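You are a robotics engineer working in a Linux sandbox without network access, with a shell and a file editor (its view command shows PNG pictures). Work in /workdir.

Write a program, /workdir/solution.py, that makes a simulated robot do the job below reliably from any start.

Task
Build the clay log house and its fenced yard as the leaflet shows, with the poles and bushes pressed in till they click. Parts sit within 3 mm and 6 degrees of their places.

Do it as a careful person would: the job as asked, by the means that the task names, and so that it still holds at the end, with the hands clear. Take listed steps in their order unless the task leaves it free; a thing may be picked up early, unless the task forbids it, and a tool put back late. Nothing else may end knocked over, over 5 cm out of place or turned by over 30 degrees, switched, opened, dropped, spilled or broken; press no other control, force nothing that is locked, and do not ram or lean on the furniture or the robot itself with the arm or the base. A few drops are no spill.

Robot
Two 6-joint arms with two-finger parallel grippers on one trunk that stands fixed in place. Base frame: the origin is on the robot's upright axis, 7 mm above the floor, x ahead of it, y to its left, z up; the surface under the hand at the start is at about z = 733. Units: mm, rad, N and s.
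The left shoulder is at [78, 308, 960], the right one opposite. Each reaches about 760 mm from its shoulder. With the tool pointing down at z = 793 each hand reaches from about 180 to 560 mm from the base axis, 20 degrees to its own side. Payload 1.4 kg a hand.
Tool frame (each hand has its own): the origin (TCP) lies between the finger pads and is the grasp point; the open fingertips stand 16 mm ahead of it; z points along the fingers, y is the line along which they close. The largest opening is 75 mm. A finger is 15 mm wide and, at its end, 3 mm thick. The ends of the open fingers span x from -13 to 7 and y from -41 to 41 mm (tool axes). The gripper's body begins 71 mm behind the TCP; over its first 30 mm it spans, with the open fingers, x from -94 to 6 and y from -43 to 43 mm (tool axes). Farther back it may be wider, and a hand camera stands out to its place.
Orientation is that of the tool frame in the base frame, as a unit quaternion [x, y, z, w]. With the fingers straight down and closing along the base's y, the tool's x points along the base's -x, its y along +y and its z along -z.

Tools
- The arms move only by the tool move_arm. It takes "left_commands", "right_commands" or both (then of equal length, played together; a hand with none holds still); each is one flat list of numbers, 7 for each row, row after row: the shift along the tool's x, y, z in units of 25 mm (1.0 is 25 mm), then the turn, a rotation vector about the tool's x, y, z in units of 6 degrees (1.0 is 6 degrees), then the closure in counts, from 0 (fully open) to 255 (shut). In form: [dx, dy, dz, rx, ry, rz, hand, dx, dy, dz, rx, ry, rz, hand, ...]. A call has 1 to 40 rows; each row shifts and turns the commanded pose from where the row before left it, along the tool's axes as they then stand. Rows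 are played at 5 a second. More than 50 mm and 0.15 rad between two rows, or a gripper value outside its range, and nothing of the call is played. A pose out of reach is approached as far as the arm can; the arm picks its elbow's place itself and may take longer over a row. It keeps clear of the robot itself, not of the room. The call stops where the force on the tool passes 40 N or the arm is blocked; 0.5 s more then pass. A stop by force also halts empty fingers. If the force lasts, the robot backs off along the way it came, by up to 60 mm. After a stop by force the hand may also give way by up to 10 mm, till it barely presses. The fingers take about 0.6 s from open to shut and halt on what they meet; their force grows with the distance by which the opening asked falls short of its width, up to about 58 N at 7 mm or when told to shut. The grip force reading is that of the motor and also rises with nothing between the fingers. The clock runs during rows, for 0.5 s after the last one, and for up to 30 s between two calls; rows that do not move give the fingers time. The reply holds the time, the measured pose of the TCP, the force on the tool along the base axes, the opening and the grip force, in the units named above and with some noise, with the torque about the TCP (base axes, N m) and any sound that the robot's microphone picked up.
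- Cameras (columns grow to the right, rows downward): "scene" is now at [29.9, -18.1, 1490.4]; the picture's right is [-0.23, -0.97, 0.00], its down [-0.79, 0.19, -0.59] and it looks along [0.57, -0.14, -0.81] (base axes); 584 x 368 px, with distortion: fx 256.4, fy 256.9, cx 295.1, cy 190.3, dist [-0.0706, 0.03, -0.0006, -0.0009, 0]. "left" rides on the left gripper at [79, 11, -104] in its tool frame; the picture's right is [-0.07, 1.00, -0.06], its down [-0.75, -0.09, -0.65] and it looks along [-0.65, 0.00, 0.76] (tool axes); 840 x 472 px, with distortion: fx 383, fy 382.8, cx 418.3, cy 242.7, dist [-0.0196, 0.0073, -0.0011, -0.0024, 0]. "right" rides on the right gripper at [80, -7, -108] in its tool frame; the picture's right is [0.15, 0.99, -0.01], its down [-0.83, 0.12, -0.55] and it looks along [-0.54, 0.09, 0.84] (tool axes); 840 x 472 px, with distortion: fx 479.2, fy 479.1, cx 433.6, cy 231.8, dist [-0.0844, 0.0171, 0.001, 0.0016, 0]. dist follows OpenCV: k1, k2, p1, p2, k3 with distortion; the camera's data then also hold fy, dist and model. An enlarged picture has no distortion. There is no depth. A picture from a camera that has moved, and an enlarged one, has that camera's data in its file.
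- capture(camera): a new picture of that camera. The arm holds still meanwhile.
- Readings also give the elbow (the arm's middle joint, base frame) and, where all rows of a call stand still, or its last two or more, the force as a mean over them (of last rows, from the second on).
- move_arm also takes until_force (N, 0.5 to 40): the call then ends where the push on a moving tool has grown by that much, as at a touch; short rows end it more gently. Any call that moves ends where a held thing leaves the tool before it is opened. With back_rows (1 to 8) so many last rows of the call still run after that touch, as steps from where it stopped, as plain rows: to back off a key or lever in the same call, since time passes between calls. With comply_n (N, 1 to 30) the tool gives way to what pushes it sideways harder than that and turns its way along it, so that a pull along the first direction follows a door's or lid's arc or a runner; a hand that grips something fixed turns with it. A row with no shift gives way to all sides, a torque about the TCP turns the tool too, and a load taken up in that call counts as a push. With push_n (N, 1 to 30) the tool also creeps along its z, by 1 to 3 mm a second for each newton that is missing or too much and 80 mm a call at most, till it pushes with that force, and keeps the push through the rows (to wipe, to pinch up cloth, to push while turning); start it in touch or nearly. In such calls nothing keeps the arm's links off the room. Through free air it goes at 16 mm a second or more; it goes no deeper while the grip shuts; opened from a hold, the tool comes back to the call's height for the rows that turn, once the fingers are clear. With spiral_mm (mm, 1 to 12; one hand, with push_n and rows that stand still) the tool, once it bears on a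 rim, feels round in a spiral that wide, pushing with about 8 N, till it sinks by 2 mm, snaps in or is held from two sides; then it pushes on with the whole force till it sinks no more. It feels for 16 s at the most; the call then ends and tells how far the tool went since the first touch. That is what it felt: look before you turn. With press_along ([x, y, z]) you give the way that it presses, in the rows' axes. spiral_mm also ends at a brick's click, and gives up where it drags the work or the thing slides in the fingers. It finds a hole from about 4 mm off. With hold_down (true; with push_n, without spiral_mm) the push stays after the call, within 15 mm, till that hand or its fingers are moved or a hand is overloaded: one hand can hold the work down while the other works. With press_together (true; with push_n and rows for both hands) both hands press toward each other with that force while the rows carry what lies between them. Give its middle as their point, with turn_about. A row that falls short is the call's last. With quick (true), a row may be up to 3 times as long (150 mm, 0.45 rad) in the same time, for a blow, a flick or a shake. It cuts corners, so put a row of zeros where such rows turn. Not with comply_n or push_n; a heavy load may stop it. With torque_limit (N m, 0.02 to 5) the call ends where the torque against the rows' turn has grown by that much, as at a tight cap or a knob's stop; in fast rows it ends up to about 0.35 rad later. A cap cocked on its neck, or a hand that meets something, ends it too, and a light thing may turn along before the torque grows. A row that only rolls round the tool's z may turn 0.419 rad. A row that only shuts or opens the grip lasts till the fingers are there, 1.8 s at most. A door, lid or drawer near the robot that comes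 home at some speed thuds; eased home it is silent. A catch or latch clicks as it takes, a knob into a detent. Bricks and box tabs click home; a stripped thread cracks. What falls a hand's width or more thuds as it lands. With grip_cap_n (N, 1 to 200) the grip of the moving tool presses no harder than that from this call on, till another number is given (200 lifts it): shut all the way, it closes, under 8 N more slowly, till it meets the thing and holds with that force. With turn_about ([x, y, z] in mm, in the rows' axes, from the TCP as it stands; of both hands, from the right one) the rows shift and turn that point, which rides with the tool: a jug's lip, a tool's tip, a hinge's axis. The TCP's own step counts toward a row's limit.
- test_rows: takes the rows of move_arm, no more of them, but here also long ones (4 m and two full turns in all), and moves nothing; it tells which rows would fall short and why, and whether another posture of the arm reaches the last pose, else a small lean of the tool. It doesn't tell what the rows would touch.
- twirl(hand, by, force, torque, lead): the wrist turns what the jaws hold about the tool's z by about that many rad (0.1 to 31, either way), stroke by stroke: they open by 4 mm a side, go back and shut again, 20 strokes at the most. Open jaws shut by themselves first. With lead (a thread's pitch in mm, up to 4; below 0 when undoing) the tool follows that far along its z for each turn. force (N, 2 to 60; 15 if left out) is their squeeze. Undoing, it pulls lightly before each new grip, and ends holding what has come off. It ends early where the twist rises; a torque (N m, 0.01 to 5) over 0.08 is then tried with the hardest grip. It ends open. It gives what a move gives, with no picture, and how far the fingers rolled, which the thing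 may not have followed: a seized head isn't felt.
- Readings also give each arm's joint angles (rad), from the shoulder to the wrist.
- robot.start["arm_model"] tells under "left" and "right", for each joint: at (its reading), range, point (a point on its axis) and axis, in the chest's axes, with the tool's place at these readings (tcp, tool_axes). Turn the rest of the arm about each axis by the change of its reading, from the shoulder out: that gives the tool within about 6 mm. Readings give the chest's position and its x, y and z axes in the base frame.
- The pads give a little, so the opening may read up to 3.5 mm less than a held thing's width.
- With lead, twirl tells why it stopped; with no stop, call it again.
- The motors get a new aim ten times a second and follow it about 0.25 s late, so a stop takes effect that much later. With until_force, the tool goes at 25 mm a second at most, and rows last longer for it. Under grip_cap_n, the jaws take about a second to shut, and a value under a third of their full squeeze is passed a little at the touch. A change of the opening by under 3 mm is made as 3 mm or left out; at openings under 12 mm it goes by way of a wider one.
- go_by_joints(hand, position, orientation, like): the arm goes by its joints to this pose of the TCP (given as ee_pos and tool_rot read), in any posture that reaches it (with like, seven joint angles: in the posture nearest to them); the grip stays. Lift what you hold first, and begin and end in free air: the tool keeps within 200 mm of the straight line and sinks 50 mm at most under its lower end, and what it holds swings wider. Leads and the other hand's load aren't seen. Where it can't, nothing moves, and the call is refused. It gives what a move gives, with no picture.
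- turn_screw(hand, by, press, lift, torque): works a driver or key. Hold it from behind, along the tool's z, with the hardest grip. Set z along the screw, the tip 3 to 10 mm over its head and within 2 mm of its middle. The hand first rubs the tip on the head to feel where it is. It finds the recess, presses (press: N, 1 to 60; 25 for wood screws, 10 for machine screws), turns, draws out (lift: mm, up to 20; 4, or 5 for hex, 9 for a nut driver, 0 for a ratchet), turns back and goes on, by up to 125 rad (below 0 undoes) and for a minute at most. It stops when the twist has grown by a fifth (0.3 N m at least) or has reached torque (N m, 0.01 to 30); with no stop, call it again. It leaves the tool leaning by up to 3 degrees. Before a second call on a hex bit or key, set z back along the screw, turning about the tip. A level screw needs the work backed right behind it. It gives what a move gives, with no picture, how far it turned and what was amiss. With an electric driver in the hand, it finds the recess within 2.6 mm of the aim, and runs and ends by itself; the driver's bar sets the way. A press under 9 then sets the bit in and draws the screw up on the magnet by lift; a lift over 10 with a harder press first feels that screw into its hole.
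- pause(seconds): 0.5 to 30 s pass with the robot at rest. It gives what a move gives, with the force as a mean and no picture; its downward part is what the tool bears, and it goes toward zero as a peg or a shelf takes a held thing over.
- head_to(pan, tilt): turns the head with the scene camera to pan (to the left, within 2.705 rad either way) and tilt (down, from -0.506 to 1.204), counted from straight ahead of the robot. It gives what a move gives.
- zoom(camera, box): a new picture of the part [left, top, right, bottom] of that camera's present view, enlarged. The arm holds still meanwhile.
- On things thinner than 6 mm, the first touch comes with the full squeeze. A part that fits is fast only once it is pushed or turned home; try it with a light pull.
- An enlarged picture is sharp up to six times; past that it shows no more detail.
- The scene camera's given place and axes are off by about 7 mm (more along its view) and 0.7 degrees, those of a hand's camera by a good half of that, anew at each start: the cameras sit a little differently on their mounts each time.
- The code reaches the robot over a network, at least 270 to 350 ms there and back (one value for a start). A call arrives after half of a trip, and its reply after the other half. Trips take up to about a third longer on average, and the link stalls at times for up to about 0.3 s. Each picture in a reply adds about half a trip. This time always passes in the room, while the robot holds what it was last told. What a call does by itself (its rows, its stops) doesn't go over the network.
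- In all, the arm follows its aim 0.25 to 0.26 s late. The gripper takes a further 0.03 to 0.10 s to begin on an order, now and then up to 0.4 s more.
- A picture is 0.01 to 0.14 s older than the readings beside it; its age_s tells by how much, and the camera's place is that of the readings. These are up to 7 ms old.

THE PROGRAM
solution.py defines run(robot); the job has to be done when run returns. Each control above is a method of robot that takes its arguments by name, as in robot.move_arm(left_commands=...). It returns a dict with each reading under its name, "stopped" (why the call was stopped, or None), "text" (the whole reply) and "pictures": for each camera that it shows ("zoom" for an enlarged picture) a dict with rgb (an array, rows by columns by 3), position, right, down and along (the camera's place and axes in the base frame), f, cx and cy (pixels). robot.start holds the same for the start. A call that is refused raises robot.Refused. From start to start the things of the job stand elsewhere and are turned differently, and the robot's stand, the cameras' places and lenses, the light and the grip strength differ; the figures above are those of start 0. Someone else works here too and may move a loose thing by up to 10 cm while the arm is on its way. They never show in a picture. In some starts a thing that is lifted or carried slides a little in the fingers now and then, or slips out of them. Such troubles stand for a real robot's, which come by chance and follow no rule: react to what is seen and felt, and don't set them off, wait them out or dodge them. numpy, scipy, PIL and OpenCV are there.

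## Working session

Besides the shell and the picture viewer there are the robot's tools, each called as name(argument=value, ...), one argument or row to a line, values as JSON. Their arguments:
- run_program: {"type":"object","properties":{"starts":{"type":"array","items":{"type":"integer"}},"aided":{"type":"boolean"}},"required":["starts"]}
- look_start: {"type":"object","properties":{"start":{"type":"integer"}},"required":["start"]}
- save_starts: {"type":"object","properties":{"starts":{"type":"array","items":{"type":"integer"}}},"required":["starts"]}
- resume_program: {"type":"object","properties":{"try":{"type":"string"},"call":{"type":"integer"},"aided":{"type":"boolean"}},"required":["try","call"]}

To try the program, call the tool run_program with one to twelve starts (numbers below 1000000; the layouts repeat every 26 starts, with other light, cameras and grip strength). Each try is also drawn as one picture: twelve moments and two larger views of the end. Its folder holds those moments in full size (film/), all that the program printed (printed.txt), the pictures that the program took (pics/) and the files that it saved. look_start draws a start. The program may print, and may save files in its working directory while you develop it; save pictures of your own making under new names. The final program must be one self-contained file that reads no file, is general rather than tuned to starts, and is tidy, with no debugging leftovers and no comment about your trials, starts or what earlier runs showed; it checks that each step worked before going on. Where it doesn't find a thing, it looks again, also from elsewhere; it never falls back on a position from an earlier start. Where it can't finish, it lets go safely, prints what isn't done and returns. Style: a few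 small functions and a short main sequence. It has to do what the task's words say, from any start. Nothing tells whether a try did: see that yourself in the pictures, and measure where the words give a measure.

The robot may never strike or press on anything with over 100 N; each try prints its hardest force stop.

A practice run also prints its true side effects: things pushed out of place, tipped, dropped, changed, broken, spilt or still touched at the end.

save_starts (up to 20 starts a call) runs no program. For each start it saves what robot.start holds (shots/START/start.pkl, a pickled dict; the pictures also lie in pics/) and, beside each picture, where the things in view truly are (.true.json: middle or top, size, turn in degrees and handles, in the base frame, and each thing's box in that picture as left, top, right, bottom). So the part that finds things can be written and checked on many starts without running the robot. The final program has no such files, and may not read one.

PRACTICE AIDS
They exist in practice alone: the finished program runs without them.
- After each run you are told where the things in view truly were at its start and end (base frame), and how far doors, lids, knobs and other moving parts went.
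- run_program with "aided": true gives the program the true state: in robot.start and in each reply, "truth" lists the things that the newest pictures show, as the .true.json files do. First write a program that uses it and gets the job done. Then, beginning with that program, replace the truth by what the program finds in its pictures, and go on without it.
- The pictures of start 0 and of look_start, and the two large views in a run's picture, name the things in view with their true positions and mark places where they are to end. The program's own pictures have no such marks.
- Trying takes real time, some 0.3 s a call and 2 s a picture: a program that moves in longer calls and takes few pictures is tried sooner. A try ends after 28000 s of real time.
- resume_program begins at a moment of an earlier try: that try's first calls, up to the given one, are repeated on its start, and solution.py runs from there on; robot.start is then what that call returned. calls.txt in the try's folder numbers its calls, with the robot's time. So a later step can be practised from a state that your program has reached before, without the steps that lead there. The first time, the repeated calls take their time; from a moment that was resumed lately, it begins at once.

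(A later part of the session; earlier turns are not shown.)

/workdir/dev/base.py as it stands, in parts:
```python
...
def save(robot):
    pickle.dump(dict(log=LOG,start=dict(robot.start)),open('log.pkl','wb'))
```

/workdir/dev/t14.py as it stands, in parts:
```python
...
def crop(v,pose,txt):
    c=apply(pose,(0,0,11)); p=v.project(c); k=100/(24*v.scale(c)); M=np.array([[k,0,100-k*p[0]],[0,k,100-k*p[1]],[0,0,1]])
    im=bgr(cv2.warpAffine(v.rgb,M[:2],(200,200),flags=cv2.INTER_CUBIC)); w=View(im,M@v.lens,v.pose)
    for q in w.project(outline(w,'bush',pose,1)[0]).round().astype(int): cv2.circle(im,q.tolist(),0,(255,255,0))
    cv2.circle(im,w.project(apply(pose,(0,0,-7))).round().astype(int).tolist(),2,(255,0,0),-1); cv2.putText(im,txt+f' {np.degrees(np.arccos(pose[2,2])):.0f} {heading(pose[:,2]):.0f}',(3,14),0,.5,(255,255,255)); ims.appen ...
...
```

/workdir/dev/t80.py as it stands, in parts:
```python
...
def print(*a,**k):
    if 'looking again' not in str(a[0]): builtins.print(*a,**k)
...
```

run_program(
  starts=[211,212,213,214,215,216,217,218,219,220,221,222],
)

```text
start 211: the program ran to its end; ended at 1547 s after 1002 calls; force stops 0; side effects: none; picture: runs/070_start211/film.png
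truly, at the start (base frame, mm): log house lawn middle [538.0, 120.0, 781.0], turned -87.0 degrees; lower side wall middle [362.0, 433.0, 765.0], turned 119.0 degrees; lower side wall middle [463.0, 489.0, 765.0], turned 119.0 degrees; doorway wall middle [479.0, 342.0, 765.0], turned -61.0 degrees; plain end wall middle [412.0, 461.0, 765.0], turned -61.0 degrees; window wall middle [428.0, 314.0, 760.0], turned 119.0 degrees; window wall middle [529.0, 370.0, 760.0], turned 119.0 degrees; log gable middle [514.0, 517.0, 779.0], turned 119.0 degrees; log gable middle [574.0, 410.0, 779.0], turned -61.0 degrees; plank door middle [582.0, -269.0, 764.0], turned 88.0 degrees; ridge beam middle [519.0, -262.0, 760.0], turned -146.0 degrees; roof half middle [645.0, -107.0, 786.0], turned 96.0 degrees; roof half middle [687.0, -270.0, 780.0], turned 8.0 degrees; long fence middle [588.0, -77.0, 767.0], turned 88.0 degrees; long fence middle [585.0, -181.0, 767.0], turned 88.0 degrees; short fence middle [535.0, -58.0, 767.0], turned 88.0 degrees
truly, at the end (base frame, mm): log house lawn middle [355.0, 99.0, 781.0], turned -89.0 degrees; lower side wall middle [394.0, 57.0, 778.0], turned -179.0 degrees; lower side wall middle [392.0, 142.0, 778.0], turned -179.0 degrees; doorway wall middle [360.0, 99.0, 778.0], turned -89.0 degrees; plain end wall middle [427.0, 100.0, 778.0], turned -89.0 degrees; window wall middle [394.0, 57.0, 809.0], turned -179.0 degrees; window wall middle [392.0, 141.0, 809.0], turned -179.0 degrees; log gable middle [360.0, 98.0, 827.0], turned 91.0 degrees; log gable middle [426.0, 100.0, 827.0], turned -89.0 degrees; plank door middle [360.0, 98.0, 769.0], turned -89.0 degrees; ridge beam middle [395.0, 99.0, 857.0], turned -179.0 degrees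; roof half middle [419.0, 99.0, 848.0], turned 91.0 degrees; roof half middle [367.0, 98.0, 848.0], turned -89.0 degrees; long fence middle [345.0, 16.0, 772.0], turned 1.0 degrees; long fence middle [342.0, 180.0, 772.0], turned 1.0 degrees; short fence middle [271.0, 53.0, 772.0], turned 91.0 degrees
the lawn has moved; looking again
stopped in row 4 (left hand): the held thing left the tool; the commanded pose is now the measured one; looking again
the lawn has moved; looking again

start 212: the program ran to its end; ended at 1442 s after 949 calls; force stops 0; side effects: none; picture: runs/070_start212/film.png
truly, at the start (base frame, mm): log house lawn middle [540.0, 164.0, 771.0], turned 174.0 degrees; lower side wall middle [624.0, -200.0, 755.0], turned -92.0 degrees; lower side wall middle [511.0, -61.0, 755.0], turned -92.0 degrees; doorway wall middle [377.0, 403.0, 750.0], turned 88.0 degrees; plain end wall middle [569.0, -62.0, 755.0], turned -92.0 degrees; window wall middle [508.0, -197.0, 751.0], turned -92.0 degrees; window wall middle [627.0, -64.0, 751.0], turned -92.0 degrees; log gable middle [450.0, -195.0, 769.0], turned -92.0 degrees; log gable middle [453.0, -59.0, 769.0], turned -92.0 degrees; plank door middle [502.0, 554.0, 754.0], turned -95.0 degrees; ridge beam middle [297.0, -61.0, 737.0], turned -8.0 degrees; roof half middle [421.0, 384.0, 777.0], turned -97.0 degrees; roof half middle [433.0, 521.0, 777.0], turned -95.0 degrees; long fence middle [486.0, 362.0, 758.0], turned -95.0 degrees; long fence middle [495.0, 467.0, 758.0], turned -95.0 degrees; short fence middle [538.0, 341.0, 758.0], turned -95.0 degrees
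truly, at the end (base frame, mm): log house lawn middle [350.0, 83.0, 771.0], turned -175.0 degrees; lower side wall middle [395.0, 48.0, 768.0], turned -85.0 degrees; lower side wall middle [312.0, 40.0, 768.0], turned -85.0 degrees; doorway wall middle [350.0, 78.0, 768.0], turned 5.0 degrees; plain end wall middle [357.0, 11.0, 768.0], turned -175.0 degrees; window wall middle [396.0, 48.0, 800.0], turned -84.0 degrees; window wall middle [312.0, 40.0, 800.0], turned -84.0 degrees; log gable middle [357.0, 12.0, 818.0], turned -175.0 degrees; log gable middle [351.0, 78.0, 818.0], turned -175.0 degrees; plank door middle [351.0, 78.0, 759.0], turned -174.0 degrees; ridge beam middle [354.0, 45.0, 848.0], turned -85.0 degrees; roof half middle [352.0, 71.0, 839.0], turned -175.0 degrees; roof half middle [357.0, 19.0, 839.0], turned 5.0 degrees; long fence middle [430.0, 102.0, 763.0], turned -85.0 degrees; long fence middle [268.0, 87.0, 763.0], turned 96.0 degrees; short fence middle [299.0, 164.0, 763.0], turned 5.0 degrees
the lawn has moved; looking again
the racks are not back in their places; looking again

start 213: the program ran to its end; ended at 1334 s after 870 calls; force stops 0; side effects: none; picture: runs/070_start213/film.png
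truly, at the start (base frame, mm): log house lawn middle [516.0, -64.0, 777.0], turned 178.0 degrees; lower side wall middle [387.0, 367.0, 756.0], turned 89.0 degrees; lower side wall middle [554.0, 180.0, 761.0], turned -87.0 degrees; doorway wall middle [496.0, 177.0, 761.0], turned -87.0 degrees; plain end wall middle [488.0, 313.0, 761.0], turned -87.0 degrees; window wall middle [546.0, 316.0, 756.0], turned 93.0 degrees; window wall middle [438.0, 173.0, 756.0], turned -87.0 degrees; log gable middle [604.0, 320.0, 774.0], turned 93.0 degrees; log gable middle [612.0, 184.0, 774.0], turned 93.0 degrees; plank door middle [538.0, -440.0, 760.0], turned 90.0 degrees; ridge beam middle [484.0, -410.0, 755.0], turned 90.0 degrees; roof half middle [610.0, -257.0, 782.0], turned 85.0 degrees; roof half middle [585.0, -405.0, 782.0], turned 87.0 degrees; long fence middle [537.0, -247.0, 763.0], turned 90.0 degrees; long fence middle [537.0, -352.0, 763.0], turned 90.0 degrees; short fence middle [482.0, -230.0, 763.0], turned 90.0 degrees
truly, at the end (base frame, mm): log house lawn middle [363.0, -22.0, 777.0], turned 178.0 degrees; lower side wall middle [404.0, -61.0, 774.0], turned -92.0 degrees; lower side wall middle [320.0, -58.0, 774.0], turned -92.0 degrees; doorway wall middle [363.0, -27.0, 774.0], turned -2.0 degrees; plain end wall middle [360.0, -93.0, 774.0], turned -2.0 degrees; window wall middle [404.0, -62.0, 805.0], turned 88.0 degrees; window wall middle [320.0, -58.0, 805.0], turned -92.0 degrees; log gable middle [363.0, -27.0, 823.0], turned 178.0 degrees; ridge beam middle [362.0, -61.0, 853.0], turned 88.0 degrees; roof half middle [361.0, -86.0, 844.0], turned -2.0 degrees; roof half middle [362.0, -34.0, 844.0], turned 178.0 degrees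; long fence middle [446.0, -13.0, 768.0], turned 88.0 degrees; long fence middle [282.0, -7.0, 768.0], turned 88.0 degrees; short fence middle [323.0, 65.0, 768.0], turned 179.0 degrees; short fence middle [409.0, 62.0, 768.0], turned 178.0 degrees; corner pole middle [278.0, -103.0, 782.0], turned 30.0 degrees

start 214: the program ran to its end; ended at 1342 s after 952 calls; force stops 0; side effects: none; picture: runs/070_start214/film.png
truly, at the start (base frame, mm): log house lawn middle [536.0, 69.0, 771.0], turned 80.0 degrees; lower side wall middle [428.0, 439.0, 755.0], turned 94.0 degrees; lower side wall middle [439.0, 303.0, 755.0], turned 94.0 degrees; doorway wall middle [485.0, 455.0, 755.0], turned 96.0 degrees; plain end wall middle [497.0, 308.0, 755.0], turned 94.0 degrees; window wall middle [544.0, 448.0, 750.0], turned 94.0 degrees; window wall middle [554.0, 312.0, 750.0], turned 94.0 degrees; log gable middle [602.0, 452.0, 768.0], turned 94.0 degrees; log gable middle [612.0, 317.0, 768.0], turned 94.0 degrees; plank door middle [572.0, -351.0, 754.0], turned 91.0 degrees; ridge beam middle [325.0, -303.0, 737.0], turned -54.0 degrees; roof half middle [613.0, -139.0, 770.0], turned -87.0 degrees; roof half middle [656.0, -322.0, 776.0], turned -124.0 degrees; long fence middle [569.0, -158.0, 757.0], turned 91.0 degrees; long fence middle [571.0, -263.0, 757.0], turned 91.0 degrees; short fence middle [515.0, -142.0, 757.0], turned 91.0 degrees
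truly, at the end (base frame, mm): log house lawn middle [362.0, 91.0, 771.0], turned 88.0 degrees; lower side wall middle [325.0, 134.0, 768.0], turned -2.0 degrees; lower side wall middle [322.0, 50.0, 768.0], turned 178.0 degrees; doorway wall middle [356.0, 92.0, 768.0], turned -92.0 degrees; plain end wall middle [291.0, 94.0, 768.0], turned -92.0 degrees; window wall middle [325.0, 134.0, 799.0], turned -2.0 degrees; window wall middle [322.0, 50.0, 799.0], turned -2.0 degrees; log gable middle [356.0, 91.0, 817.0], turned 87.0 degrees; log gable middle [291.0, 94.0, 817.0], turned 88.0 degrees; plank door middle [357.0, 91.0, 759.0], turned -93.0 degrees; roof half middle [298.0, 93.0, 838.0], turned -92.0 degrees; roof half middle [348.0, 91.0, 838.0], turned 88.0 degrees; long fence middle [370.0, 8.0, 762.0], turned -2.0 degrees; long fence middle [377.0, 172.0, 762.0], turned -3.0 degrees; short fence middle [450.0, 130.0, 762.0], turned -92.0 degrees; short fence middle [445.0, 44.0, 762.0], turned 88.0 degrees

start 215: the program ran to its end; ended at 1410 s after 968 calls; force stops 0; side effects: none; picture: runs/070_start215/film.png
truly, at the start (base frame, mm): log house lawn middle [510.0, -95.0, 784.0], turned -99.0 degrees; lower side wall middle [458.0, 260.0, 768.0], turned 96.0 degrees; lower side wall middle [472.0, 125.0, 768.0], turned 96.0 degrees; doorway wall middle [516.0, 267.0, 768.0], turned 96.0 degrees; plain end wall middle [530.0, 131.0, 768.0], turned 96.0 degrees; window wall middle [573.0, 273.0, 764.0], turned 96.0 degrees; window wall middle [588.0, 137.0, 764.0], turned 96.0 degrees; log gable middle [631.0, 279.0, 782.0], turned 96.0 degrees; log gable middle [645.0, 143.0, 782.0], turned 96.0 degrees;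 plank door middle [412.0, -506.0, 767.0], turned 80.0 degrees; ridge beam middle [290.0, -439.0, 763.0], turned -80.0 degrees; roof half middle [497.0, -363.0, 790.0], turned 93.0 degrees; roof half middle [508.0, -530.0, 783.0], turned 152.0 degrees; long fence middle [445.0, -316.0, 771.0], turned 80.0 degrees; long fence middle [427.0, -419.0, 771.0], turned 80.0 degrees; short fence middle [394.0, -290.0, 771.0], turned 80.0 degrees
truly, at the end (base frame, mm): log house lawn middle [349.0, -63.0, 784.0], turned -97.0 degrees; lower side wall middle [381.0, -109.0, 781.0], turned 173.0 degrees; lower side wall middle [391.0, -25.0, 781.0], turned 173.0 degrees; doorway wall middle [354.0, -63.0, 781.0], turned 83.0 degrees; plain end wall middle [419.0, -72.0, 781.0], turned 83.0 degrees; window wall middle [392.0, -25.0, 813.0], turned 173.0 degrees; window wall middle [381.0, -109.0, 813.0], turned 173.0 degrees; log gable middle [353.0, -63.0, 831.0], turned -97.0 degrees; log gable middle [419.0, -72.0, 831.0], turned 82.0 degrees; plank door middle [354.0, -64.0, 772.0], turned -97.0 degrees; roof half middle [412.0, -71.0, 852.0], turned 82.0 degrees; roof half middle [360.0, -64.0, 852.0], turned -97.0 degrees; long fence middle [326.0, -143.0, 776.0], turned 173.0 degrees; long fence middle [348.0, 20.0, 776.0], turned 172.0 degrees; short fence middle [269.0, -9.0, 776.0], turned -97.0 degrees; short fence middle [258.0, -94.0, 776.0], turned -97.0 degrees
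the bush is not where it was; looking again

start 216: the program ran to its end; ended at 1258 s after 842 calls; force stops 0; side effects: none; picture: runs/070_start216/film.png
truly, at the start (base frame, mm): log house lawn middle [571.0, -3.0, 771.0], turned -96.0 degrees; lower side wall middle [674.0, 334.0, 755.0], turned 69.0 degrees; lower side wall middle [517.0, 249.0, 755.0], turned 69.0 degrees; doorway wall middle [620.0, 355.0, 755.0], turned 69.0 degrees; plain end wall middle [571.0, 228.0, 755.0], turned 69.0 degrees; window wall middle [566.0, 376.0, 751.0], turned 69.0 degrees; window wall middle [626.0, 207.0, 751.0], turned 69.0 degrees; log gable middle [728.0, 314.0, 769.0], turned -111.0 degrees; log gable middle [680.0, 187.0, 769.0], turned 69.0 degrees; plank door middle [472.0, -433.0, 754.0], turned 76.0 degrees; ridge beam middle [380.0, -397.0, 750.0], turned 97.0 degrees; roof half middle [608.0, -247.0, 770.0], turned 53.0 degrees; roof half middle [540.0, -394.0, 777.0], turned 87.0 degrees; long fence middle [519.0, -245.0, 757.0], turned 76.0 degrees; long fence middle [494.0, -347.0, 757.0], turned 76.0 degrees; short fence middle [471.0, -216.0, 757.0], turned 76.0 degrees
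truly, at the end (base frame, mm): log house lawn middle [346.0, -30.0, 771.0], turned -95.0 degrees; lower side wall middle [387.0, 9.0, 768.0], turned -5.0 degrees; lower side wall middle [380.0, -76.0, 768.0], turned -5.0 degrees; doorway wall middle [350.0, -31.0, 768.0], turned -95.0 degrees; plain end wall middle [416.0, -36.0, 768.0], turned -95.0 degrees; window wall middle [388.0, 9.0, 799.0], turned -5.0 degrees; window wall middle [380.0, -76.0, 799.0], turned -5.0 degrees; log gable middle [417.0, -37.0, 818.0], turned 85.0 degrees; log gable middle [351.0, -30.0, 818.0], turned 85.0 degrees; plank door middle [350.0, -31.0, 759.0], turned -95.0 degrees; roof half middle [408.0, -36.0, 838.0], turned 85.0 degrees; roof half middle [358.0, -31.0, 838.0], turned -95.0 degrees; long fence middle [342.0, 52.0, 762.0], turned -5.0 degrees; long fence middle [326.0, -111.0, 762.0], turned -5.0 degrees; short fence middle [257.0, -66.0, 762.0], turned 85.0 degrees; short fence middle [264.0, 20.0, 762.0], turned 85.0 degrees

start 217: the program ran to its end; ended at 1335 s after 922 calls; force stops 0; side effects: none; picture: runs/070_start217/film.png
truly, at the start (base frame, mm): log house lawn middle [496.0, -29.0, 781.0], turned -110.0 degrees; lower side wall middle [516.0, 382.0, 765.0], turned 72.0 degrees; lower side wall middle [551.0, 116.0, 760.0], turned -27.0 degrees; doorway wall middle [567.0, 351.0, 765.0], turned -107.0 degrees; plain end wall middle [530.0, 235.0, 765.0], turned 72.0 degrees; window wall middle [626.0, 347.0, 760.0], turned 72.0 degrees; window wall middle [585.0, 217.0, 760.0], turned 72.0 degrees; log gable middle [682.0, 329.0, 779.0], turned 72.0 degrees; log gable middle [640.0, 199.0, 779.0], turned 72.0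 degrees; plank door middle [401.0, -400.0, 764.0], turned 65.0 degrees; ridge beam middle [215.0, -134.0, 747.0], turned 124.0 degrees; roof half middle [536.0, -259.0, 787.0], turned 81.0 degrees; roof half middle [466.0, -387.0, 787.0], turned 63.0 degrees; long fence middle [481.0, -224.0, 767.0], turned 65.0 degrees; long fence middle [438.0, -320.0, 767.0], turned 65.0 degrees; short fence middle [439.0, -187.0, 767.0], turned 65.0 degrees
truly, at the end (base frame, mm): log house lawn middle [367.0, -21.0, 781.0], turned -106.0 degrees; lower side wall middle [415.0, 10.0, 778.0], turned -16.0 degrees; lower side wall middle [392.0, -71.0, 778.0], turned -15.0 degrees; doorway wall middle [372.0, -21.0, 778.0], turned 74.0 degrees; window wall middle [392.0, -72.0, 809.0], turned -16.0 degrees; window wall middle [415.0, 9.0, 809.0], turned -16.0 degrees; log gable middle [435.0, -40.0, 827.0], turned -106.0 degrees; log gable middle [372.0, -23.0, 827.0], turned 74.0 degrees; plank door middle [372.0, -22.0, 769.0], turned -106.0 degrees; ridge beam middle [403.0, -31.0, 857.0], turned 164.0 degrees; roof half middle [379.0, -25.0, 848.0], turned -106.0 degrees; roof half middle [427.0, -38.0, 848.0], turned 74.0 degrees; long fence middle [378.0, 62.0, 772.0], turned -16.0 degrees; long fence middle [333.0, -96.0, 772.0], turned -16.0 degrees; short fence middle [273.0, -39.0, 772.0], turned 74.0 degrees; short fence middle [296.0, 44.0, 772.0], turned -106.0 degrees

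start 218: the program ran to its end; ended at 1546 s after 1010 calls; force stops 0; side effects: none; picture: runs/070_start218/film.png
truly, at the start (base frame, mm): log house lawn middle [527.0, -43.0, 789.0], turned -77.0 degrees; lower side wall middle [618.0, -392.0, 773.0], turned 94.0 degrees; lower side wall middle [606.0, -257.0, 773.0], turned -86.0 degrees; doorway wall middle [554.0, -396.0, 773.0], turned 93.0 degrees; plain end wall middle [548.0, -260.0, 773.0], turned 94.0 degrees; window wall middle [499.0, -400.0, 768.0], turned -86.0 degrees; window wall middle [396.0, 279.0, 763.0], turned -94.0 degrees; log gable middle [441.0, -403.0, 786.0], turned -86.0 degrees; log gable middle [432.0, -267.0, 786.0], turned -86.0 degrees; plank door middle [520.0, 362.0, 772.0], turned -91.0 degrees; ridge beam middle [609.0, 340.0, 767.0], turned -23.0 degrees; roof half middle [447.0, 173.0, 794.0], turned -94.0 degrees; roof half middle [627.0, -397.0, 787.0], turned 2.0 degrees; long fence middle [516.0, 169.0, 775.0], turned 89.0 degrees; long fence middle [518.0, 274.0, 775.0], turned -91.0 degrees; short fence middle [570.0, 151.0, 775.0], turned -91.0 degrees
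truly, at the end (base frame, mm): log house lawn middle [360.0, 16.0, 789.0], turned -88.0 degrees; lower side wall middle [397.0, 60.0, 785.0], turned -177.0 degrees; lower side wall middle [399.0, -25.0, 785.0], turned -178.0 degrees; doorway wall middle [365.0, 15.0, 785.0], turned -88.0 degrees; window wall middle [400.0, -25.0, 817.0], turned 3.0 degrees; window wall middle [396.0, 60.0, 817.0], turned -178.0 degrees; log gable middle [365.0, 16.0, 835.0], turned 92.0 degrees; plank door middle [365.0, 16.0, 777.0], turned 92.0 degrees; ridge beam middle [399.0, 17.0, 865.0], turned 2.0 degrees; roof half middle [372.0, 16.0, 856.0], turned -88.0 degrees; roof half middle [422.0, 18.0, 856.0], turned 92.0 degrees; long fence middle [351.0, -67.0, 780.0], turned -178.0 degrees; long fence middle [345.0, 97.0, 780.0], turned 2.0 degrees; short fence middle [276.0, -31.0, 780.0], turned 93.0 degrees; short fence middle [273.0, 55.0, 780.0], turned 93.0 degrees; corner pole middle [441.0, 101.0, 794.0], turned 16.0 degrees
the lawn is not where it was; looking again
the left arm falls short; looking again
the roof half has not stayed in its place; looking again

start 219: the program ran to its end; ended at 1645 s after 1101 calls; force stops 0; side effects: none; picture: runs/070_start219/film.png
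truly, at the start (base frame, mm): log house lawn middle [492.0, 231.0, 782.0], turned -66.0 degrees; lower side wall middle [276.0, 508.0, 766.0], turned 127.0 degrees; lower side wall middle [359.0, 400.0, 766.0], turned 127.0 degrees; doorway wall middle [322.0, 543.0, 766.0], turned 127.0 degrees; plain end wall middle [396.0, 446.0, 766.0], turned 127.0 degrees; window wall middle [368.0, 578.0, 762.0], turned 128.0 degrees; window wall middle [451.0, 470.0, 762.0], turned 127.0 degrees; log gable middle [414.0, 614.0, 780.0], turned 127.0 degrees; log gable middle [497.0, 506.0, 780.0], turned 127.0 degrees; plank door middle [559.0, -172.0, 765.0], turned 104.0 degrees; ridge beam middle [454.0, -135.0, 761.0], turned 117.0 degrees; roof half middle [580.0, 8.0, 788.0], turned 105.0 degrees; roof half middle [638.0, -134.0, 781.0], turned -137.0 degrees; long fence middle [511.0, 15.0, 769.0], turned 104.0 degrees; long fence middle [537.0, -87.0, 769.0], turned 104.0 degrees; short fence middle [455.0, 18.0, 769.0], turned 104.0 degrees
truly, at the end (base frame, mm): log house lawn middle [307.0, 166.0, 782.0], turned -71.0 degrees; lower side wall middle [330.0, 218.0, 779.0], turned -161.0 degrees; lower side wall middle [357.0, 138.0, 779.0], turned -161.0 degrees; doorway wall middle [312.0, 167.0, 779.0], turned 109.0 degrees; plain end wall middle [374.0, 189.0, 779.0], turned 109.0 degrees; window wall middle [357.0, 138.0, 811.0], turned -161.0 degrees; window wall middle [331.0, 218.0, 811.0], turned -161.0 degrees; log gable middle [313.0, 167.0, 829.0], turned 109.0 degrees; log gable middle [375.0, 188.0, 829.0], turned 109.0 degrees; plank door middle [312.0, 167.0, 770.0], turned -71.0 degrees; ridge beam middle [344.0, 178.0, 858.0], turned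 -161.0 degrees; roof half middle [368.0, 186.0, 850.0], turned 109.0 degrees; roof half middle [319.0, 170.0, 850.0], turned -71.0 degrees; long fence middle [270.0, 240.0, 774.0], turned -161.0 degrees; long fence middle [322.0, 84.0, 774.0], turned 19.0 degrees; short fence middle [240.0, 98.0, 774.0], turned -71.0 degrees
the lawn has moved; looking again
the lawn has moved; looking again
stopped in row 7 (right hand): the held thing left the tool; the commanded pose is now the measured one; looking again

start 220: the program ran to its end; ended at 1275 s after 901 calls; force stops 0; side effects: none; picture: runs/070_start220/film.png
truly, at the start (base frame, mm): log house lawn middle [561.0, 60.0, 784.0], turned 169.0 degrees; lower side wall middle [460.0, 432.0, 768.0], turned 80.0 degrees; lower side wall middle [437.0, 298.0, 768.0], turned 80.0 degrees; doorway wall middle [517.0, 423.0, 768.0], turned 80.0 degrees; plain end wall middle [494.0, 289.0, 768.0], turned 80.0 degrees; window wall middle [574.0, 413.0, 764.0], turned 80.0 degrees; window wall middle [551.0, 279.0, 764.0], turned 80.0 degrees; log gable middle [631.0, 403.0, 782.0], turned 80.0 degrees; log gable middle [608.0, 269.0, 782.0], turned 80.0 degrees; plank door middle [579.0, -364.0, 767.0], turned 96.0 degrees; ridge beam middle [522.0, -339.0, 762.0], turned 96.0 degrees; roof half middle [635.0, -180.0, 790.0], turned 97.0 degrees; roof half middle [630.0, -337.0, 788.0], turned 96.0 degrees; long fence middle [560.0, -172.0, 770.0], turned 96.0 degrees; long fence middle [570.0, -276.0, 770.0], turned 96.0 degrees; short fence middle [504.0, -160.0, 770.0], turned 96.0 degrees
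truly, at the end (base frame, mm): log house lawn middle [372.0, -33.0, 784.0], turned 169.0 degrees; lower side wall middle [323.0, -62.0, 781.0], turned -101.0 degrees; lower side wall middle [406.0, -78.0, 781.0], turned -100.0 degrees; doorway wall middle [371.0, -37.0, 781.0], turned -11.0 degrees; plain end wall middle [358.0, -102.0, 781.0], turned -11.0 degrees; window wall middle [406.0, -78.0, 812.0], turned -101.0 degrees; window wall middle [323.0, -62.0, 812.0], turned -100.0 degrees; log gable middle [359.0, -103.0, 831.0], turned -11.0 degrees; plank door middle [370.0, -38.0, 772.0], turned 169.0 degrees; ridge beam middle [365.0, -72.0, 860.0], turned 80.0 degrees; roof half middle [360.0, -97.0, 851.0], turned -10.0 degrees; roof half middle [370.0, -46.0, 851.0], turned 170.0 degrees; long fence middle [293.0, -6.0, 775.0], turned 79.0 degrees; long fence middle [454.0, -36.0, 775.0], turned -101.0 degrees; short fence middle [345.0, 59.0, 775.0], turned 169.0 degrees; short fence middle [430.0, 43.0, 775.0], turned 169.0 degrees

start 221: the program ran to its end; ended at 1487 s after 958 calls; force stops 0; side effects: none; picture: runs/070_start221/film.png
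truly, at the start (base frame, mm): log house lawn middle [543.0, -115.0, 773.0], turned -130.0 degrees; lower side wall middle [651.0, 220.0, 757.0], turned 60.0 degrees; lower side wall middle [581.0, 103.0, 757.0], turned 59.0 degrees; doorway wall middle [531.0, 133.0, 757.0], turned -121.0 degrees; plain end wall middle [602.0, 250.0, 757.0], turned -121.0 degrees; window wall middle [552.0, 280.0, 752.0], turned -121.0 degrees; window wall middle [482.0, 163.0, 752.0], turned 59.0 degrees; log gable middle [701.0, 190.0, 771.0], turned 59.0 degrees; log gable middle [631.0, 73.0, 771.0], turned 59.0 degrees; plank door middle [423.0, -511.0, 756.0], turned 77.0 degrees; ridge beam middle [332.0, -319.0, 752.0], turned 78.0 degrees; roof half middle [546.0, -348.0, 779.0], turned 74.0 degrees; roof half middle [527.0, -485.0, 772.0], turned 176.0 degrees; long fence middle [467.0, -323.0, 759.0], turned 77.0 degrees; long fence middle [443.0, -425.0, 759.0], turned 77.0 degrees; short fence middle [419.0, -294.0, 759.0], turned 77.0 degrees
truly, at the end (base frame, mm): log house lawn middle [334.0, 18.0, 773.0], turned -128.0 degrees; lower side wall middle [337.0, -38.0, 770.0], turned -39.0 degrees; lower side wall middle [390.0, 28.0, 770.0], turned -38.0 degrees; doorway wall middle [338.0, 16.0, 770.0], turned -128.0 degrees; plain end wall middle [389.0, -25.0, 770.0], turned 52.0 degrees; window wall middle [337.0, -38.0, 801.0], turned 143.0 degrees; window wall middle [389.0, 28.0, 801.0], turned -38.0 degrees; log gable middle [390.0, -25.0, 819.0], turned -128.0 degrees; log gable middle [338.0, 15.0, 819.0], turned -129.0 degrees; plank door middle [337.0, 15.0, 761.0], turned -128.0 degrees; ridge beam middle [362.0, -4.0, 849.0], turned -38.0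 degrees; roof half middle [343.0, 10.0, 840.0], turned -128.0 degrees; roof half middle [384.0, -21.0, 840.0], turned 52.0 degrees; long fence middle [375.0, 90.0, 764.0], turned 142.0 degrees; long fence middle [273.0, -39.0, 764.0], turned 142.0 degrees; short fence middle [292.0, 105.0, 764.0], turned -128.0 degrees
the fingers miss the bush; looking again

start 222: the program ran to its end; ended at 1378 s after 893 calls; force stops 0; side effects: none; picture: runs/070_start222/film.png
truly, at the start (base frame, mm): log house lawn middle [566.0, -15.0, 778.0], turned -108.0 degrees; lower side wall middle [499.0, -255.0, 762.0], turned 86.0 degrees; lower side wall middle [490.0, -391.0, 762.0], turned 86.0 degrees; doorway wall middle [557.0, -259.0, 762.0], turned 86.0 degrees; plain end wall middle [548.0, -395.0, 762.0], turned 86.0 degrees; window wall middle [615.0, -263.0, 758.0], turned 86.0 degrees; window wall middle [606.0, -399.0, 758.0], turned 86.0 degrees; log gable middle [673.0, -267.0, 776.0], turned 86.0 degrees; log gable middle [663.0, -403.0, 776.0], turned 86.0 degrees; plank door middle [512.0, 175.0, 761.0], turned 91.0 degrees; ridge beam middle [420.0, -270.0, 744.0], turned -42.0 degrees; roof half middle [575.0, 362.0, 784.0], turned -77.0 degrees; roof half middle [567.0, 220.0, 784.0], turned -90.0 degrees; long fence middle [509.0, 368.0, 764.0], turned 91.0 degrees; long fence middle [510.0, 263.0, 764.0], turned 91.0 degrees; short fence middle [454.0, 384.0, 764.0], turned 91.0 degrees
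truly, at the end (base frame, mm): log house lawn middle [359.0, 15.0, 778.0], turned -111.0 degrees; lower side wall middle [378.0, -38.0, 775.0], turned -21.0 degrees; lower side wall middle [409.0, 41.0, 775.0], turned 159.0 degrees; doorway wall middle [363.0, 13.0, 775.0], turned -111.0 degrees; plain end wall middle [425.0, -10.0, 775.0], turned 69.0 degrees; window wall middle [379.0, -38.0, 806.0], turned -22.0 degrees; window wall middle [409.0, 41.0, 806.0], turned -21.0 degrees; log gable middle [363.0, 14.0, 825.0], turned 68.0 degrees; log gable middle [425.0, -10.0, 825.0], turned 69.0 degrees; plank door middle [363.0, 14.0, 766.0], turned 69.0 degrees; ridge beam middle [394.0, 2.0, 854.0], turned -21.0 degrees; roof half middle [370.0, 11.0, 845.0], turned -111.0 degrees; roof half middle [419.0, -7.0, 845.0], turned 69.0 degrees; long fence middle [376.0, 96.0, 769.0], turned -21.0 degrees; long fence middle [318.0, -57.0, 769.0], turned -21.0 degrees; short fence middle [263.0, 5.0, 769.0], turned 69.0 degrees
the fingers miss the roof half; looking again
```

```bash
cd /workdir && md5sum solution.py /tmp/final2.py && ls -d runs/070* && ls runs/070_start211* runs/070_start211*/film
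```

```text
72d0e587ec4ced2a10eef7474323b4df  solution.py
72d0e587ec4ced2a10eef7474323b4df  /tmp/final2.py
runs/070_start211
runs/070_start212
runs/070_start213
runs/070_start214
runs/070_start215
runs/070_start216
runs/070_start217
runs/070_start218
runs/070_start219
runs/070_start220
runs/070_start221
runs/070_start222
runs/070_start211:
calls.txt
film
film.png
pics
printed.txt
solution.py

runs/070_start211/film:
00_0s.png
01_53s.png
02_87s.png
03_137s.png
04_217s.png
05_335s.png
06_519s.png
07_753s.png
08_878s.png
09_1080s.png
10_1260s.png
11_1547s.png
```

```bash
cd /workdir && python3 - <<'E'
from PIL import Image
import glob
for d in sorted(glob.glob('runs/070_start*')):
    f=glob.glob(d+'/film/11_*.png')[0]
    print(d, Image.open(f).size, Image.open(d+'/film.png').size)
E
```

```text
runs/070_start211 (640, 400) (1280, 1000)
runs/070_start212 (640, 400) (1280, 1000)
runs/070_start213 (640, 400) (1280, 1000)
runs/070_start214 (640, 400) (1280, 1000)
runs/070_start215 (640, 400) (1280, 1000)
runs/070_start216 (640, 400) (1280, 1000)
runs/070_start217 (640, 400) (1280, 1000)
runs/070_start218 (640, 400) (1280, 1000)
runs/070_start219 (640, 400) (1280, 1000)
runs/070_start220 (640, 400) (1280, 1000)
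runs/070_start221 (640, 400) (1280, 1000)
runs/070_start222 (640, 400) (1280, 1000)
```

View /workdir/runs/070_start211/film.png

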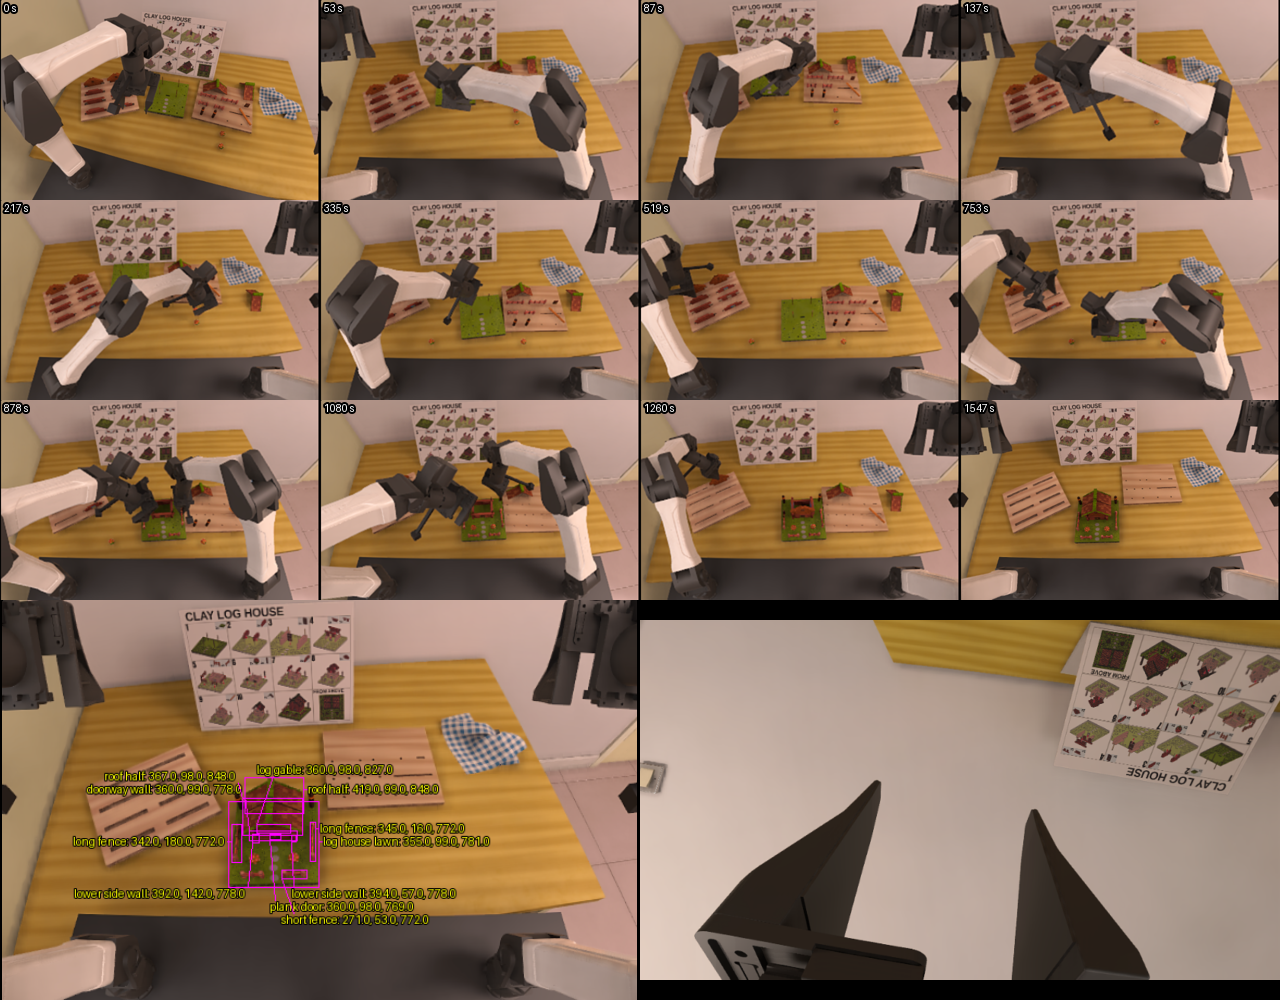

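```bash
cd /workdir && python3 - <<'E'
from PIL import Image, ImageDraw
import glob, numpy as np, cv2
tiles=[];wide=[]
for d in sorted(glob.glob('runs/070_start*')):
    f=glob.glob(d+'/film/11_*.png')[0]
    im=Image.open(f).convert('RGB')
    w=im.crop((60,80,600,330)); ImageDraw.Draw(w).text((3,3),d[-3:],fill=(255,255,255)); wide.append(w)
M=Image.new('RGB',(540*3,250*4))
for i,t in enumerate(wide): M.paste(t,((i%3)*540,(i//3)*250))
M.save('/tmp/end070_wide.png')
E
for d in runs/070_start*; do echo $d $(ls $d/pics | grep png | tail -4); done
```

```text
runs/070_start211 985_zoom.png 986_zoom.png 988_zoom.png 992_zoom.png
runs/070_start212 986_zoom.png 987_zoom.png 988_zoom.png 989_zoom.png
runs/070_start213 909_zoom.png 911_zoom.png 927_zoom.png 928_zoom.png
runs/070_start214 977_zoom.png 978_zoom.png 995_zoom.png 996_zoom.png
runs/070_start215 970_zoom.png 972_zoom.png 995_zoom.png 996_zoom.png
runs/070_start216 884_zoom.png 885_zoom.png 899_zoom.png 900_zoom.png
runs/070_start217 963_zoom.png 964_zoom.png 980_zoom.png 981_zoom.png
runs/070_start218 991_zoom.png 992_zoom.png 996_zoom.png 998_zoom.png
runs/070_start219 996_zoom.png 997_zoom.png 998_zoom.png 999_zoom.png
runs/070_start220 940_zoom.png 941_zoom.png 958_zoom.png 959_zoom.png
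runs/070_start221 992_zoom.png 993_zoom.png 995_zoom.png 999_zoom.png
runs/070_start222 928_zoom.png 931_zoom.png 952_zoom.png 953_zoom.png
```

View /tmp/end070_wide.png

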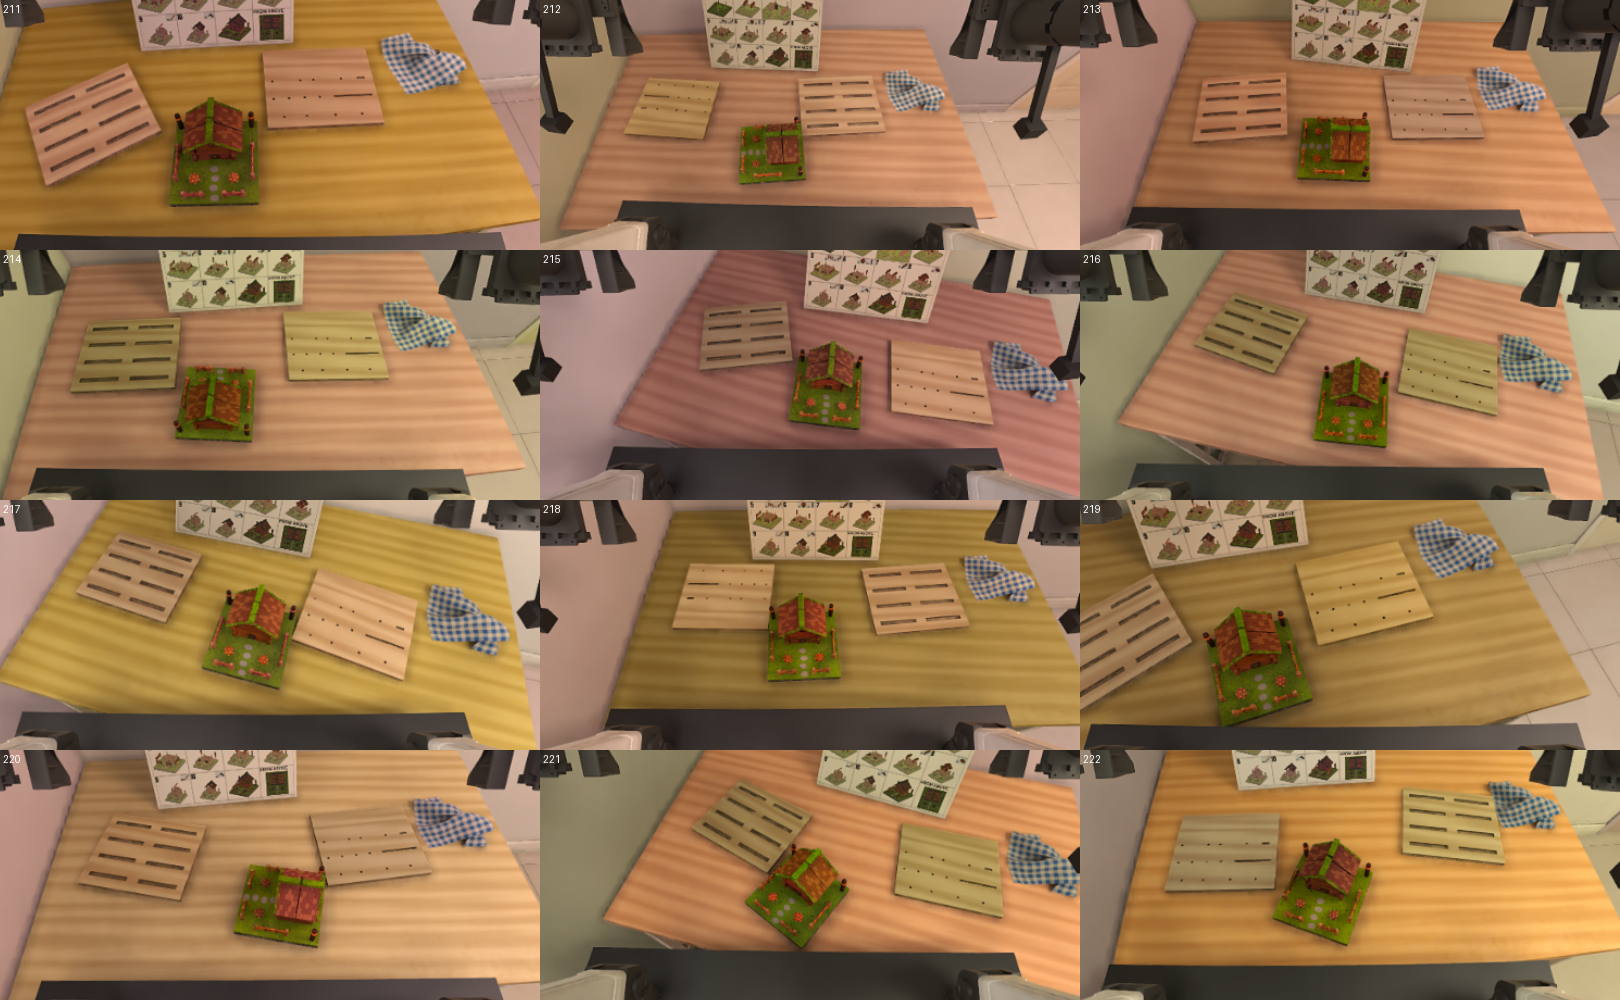

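```bash
cd /workdir && python3 - <<'E'
from PIL import Image, ImageDraw
import glob
cs={211:(215,152),212:(772,150),213:(1335,147),214:(215,403),215:(826,386),216:(1352,402),217:(250,636),218:(803,637),219:(1257,665),220:(280,905),221:(798,896),222:(1322,891)}
M=Image.new('RGB',(400*4,400*3))
for i,d in enumerate(sorted(glob.glob('runs/070_start*'))):
    im=Image.open(glob.glob(d+'/film/11_*.png')[0]).convert('RGB')
    x,y=cs[int(d[-3:])]; x=x-(i%3)*540+60; y=y-(i//3)*250+80
    t=im.crop((x-64,y-64,x+64,y+64)).resize((400,400),Image.LANCZOS).point(lambda v:int(255*(v/255)**0.75))
    ImageDraw.Draw(t).text((3,3),d[-3:],fill=(0,0,0)); M.paste(t,((i%4)*400,(i//4)*400))
M.save('/tmp/end070_close.png')
E
for d in runs/070_start*; do echo "== $d $(cmp -s $d/solution.py solution.py && echo same)"; cut -c1-220 $d/printed.txt | head -20; done
```

```text
== runs/070_start211 same
the lawn has moved; looking again
stopped in row 4 (left hand): the held thing left the tool; the commanded pose is now the measured one; looking again
the lawn has moved; looking again
== runs/070_start212 same
the lawn has moved; looking again
the racks are not back in their places; looking again
== runs/070_start213 same
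== runs/070_start214 same
== runs/070_start215 same
the bush is not where it was; looking again
== runs/070_start216 same
== runs/070_start217 same
== runs/070_start218 same
the lawn is not where it was; looking again
the left arm falls short; looking again
the roof half has not stayed in its place; looking again
== runs/070_start219 same
the lawn has moved; looking again
the lawn has moved; looking again
stopped in row 7 (right hand): the held thing left the tool; the commanded pose is now the measured one; looking again
== runs/070_start220 same
== runs/070_start221 same
the fingers miss the bush; looking again
== runs/070_start222 same
the fingers miss the roof half; looking again
```

View /tmp/end070_close.png

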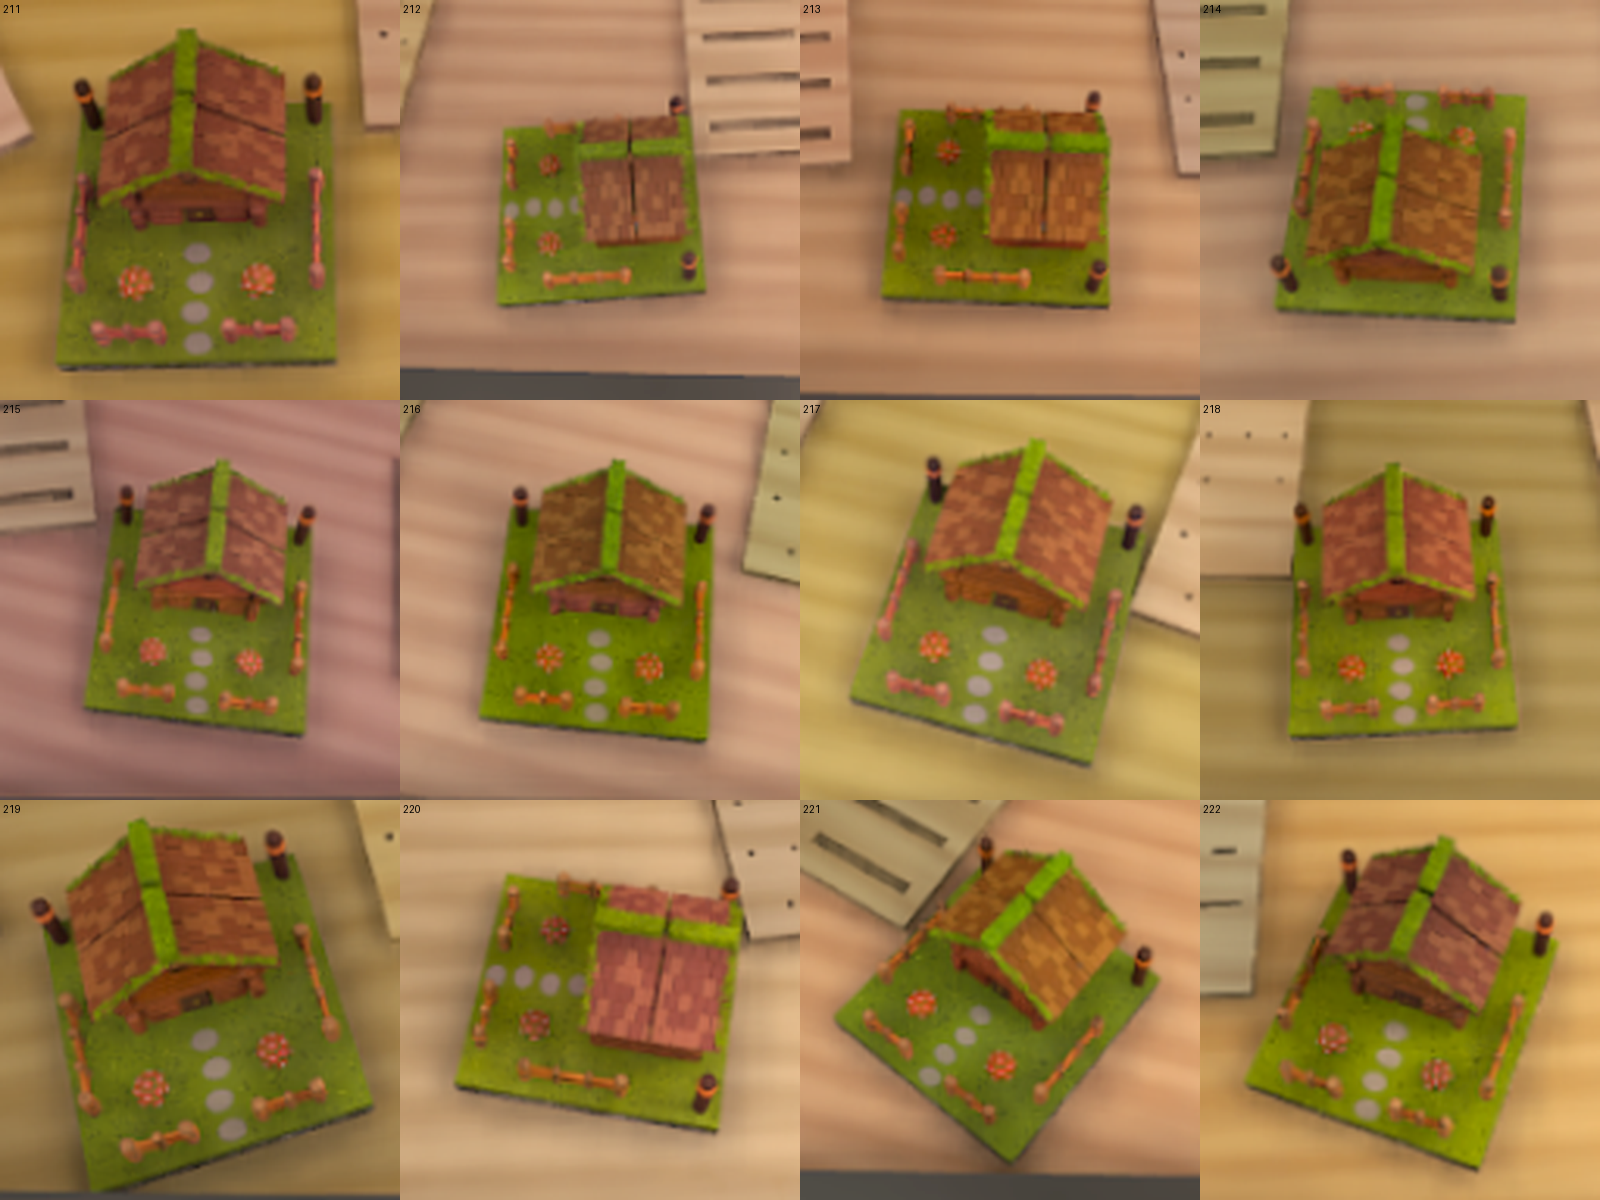

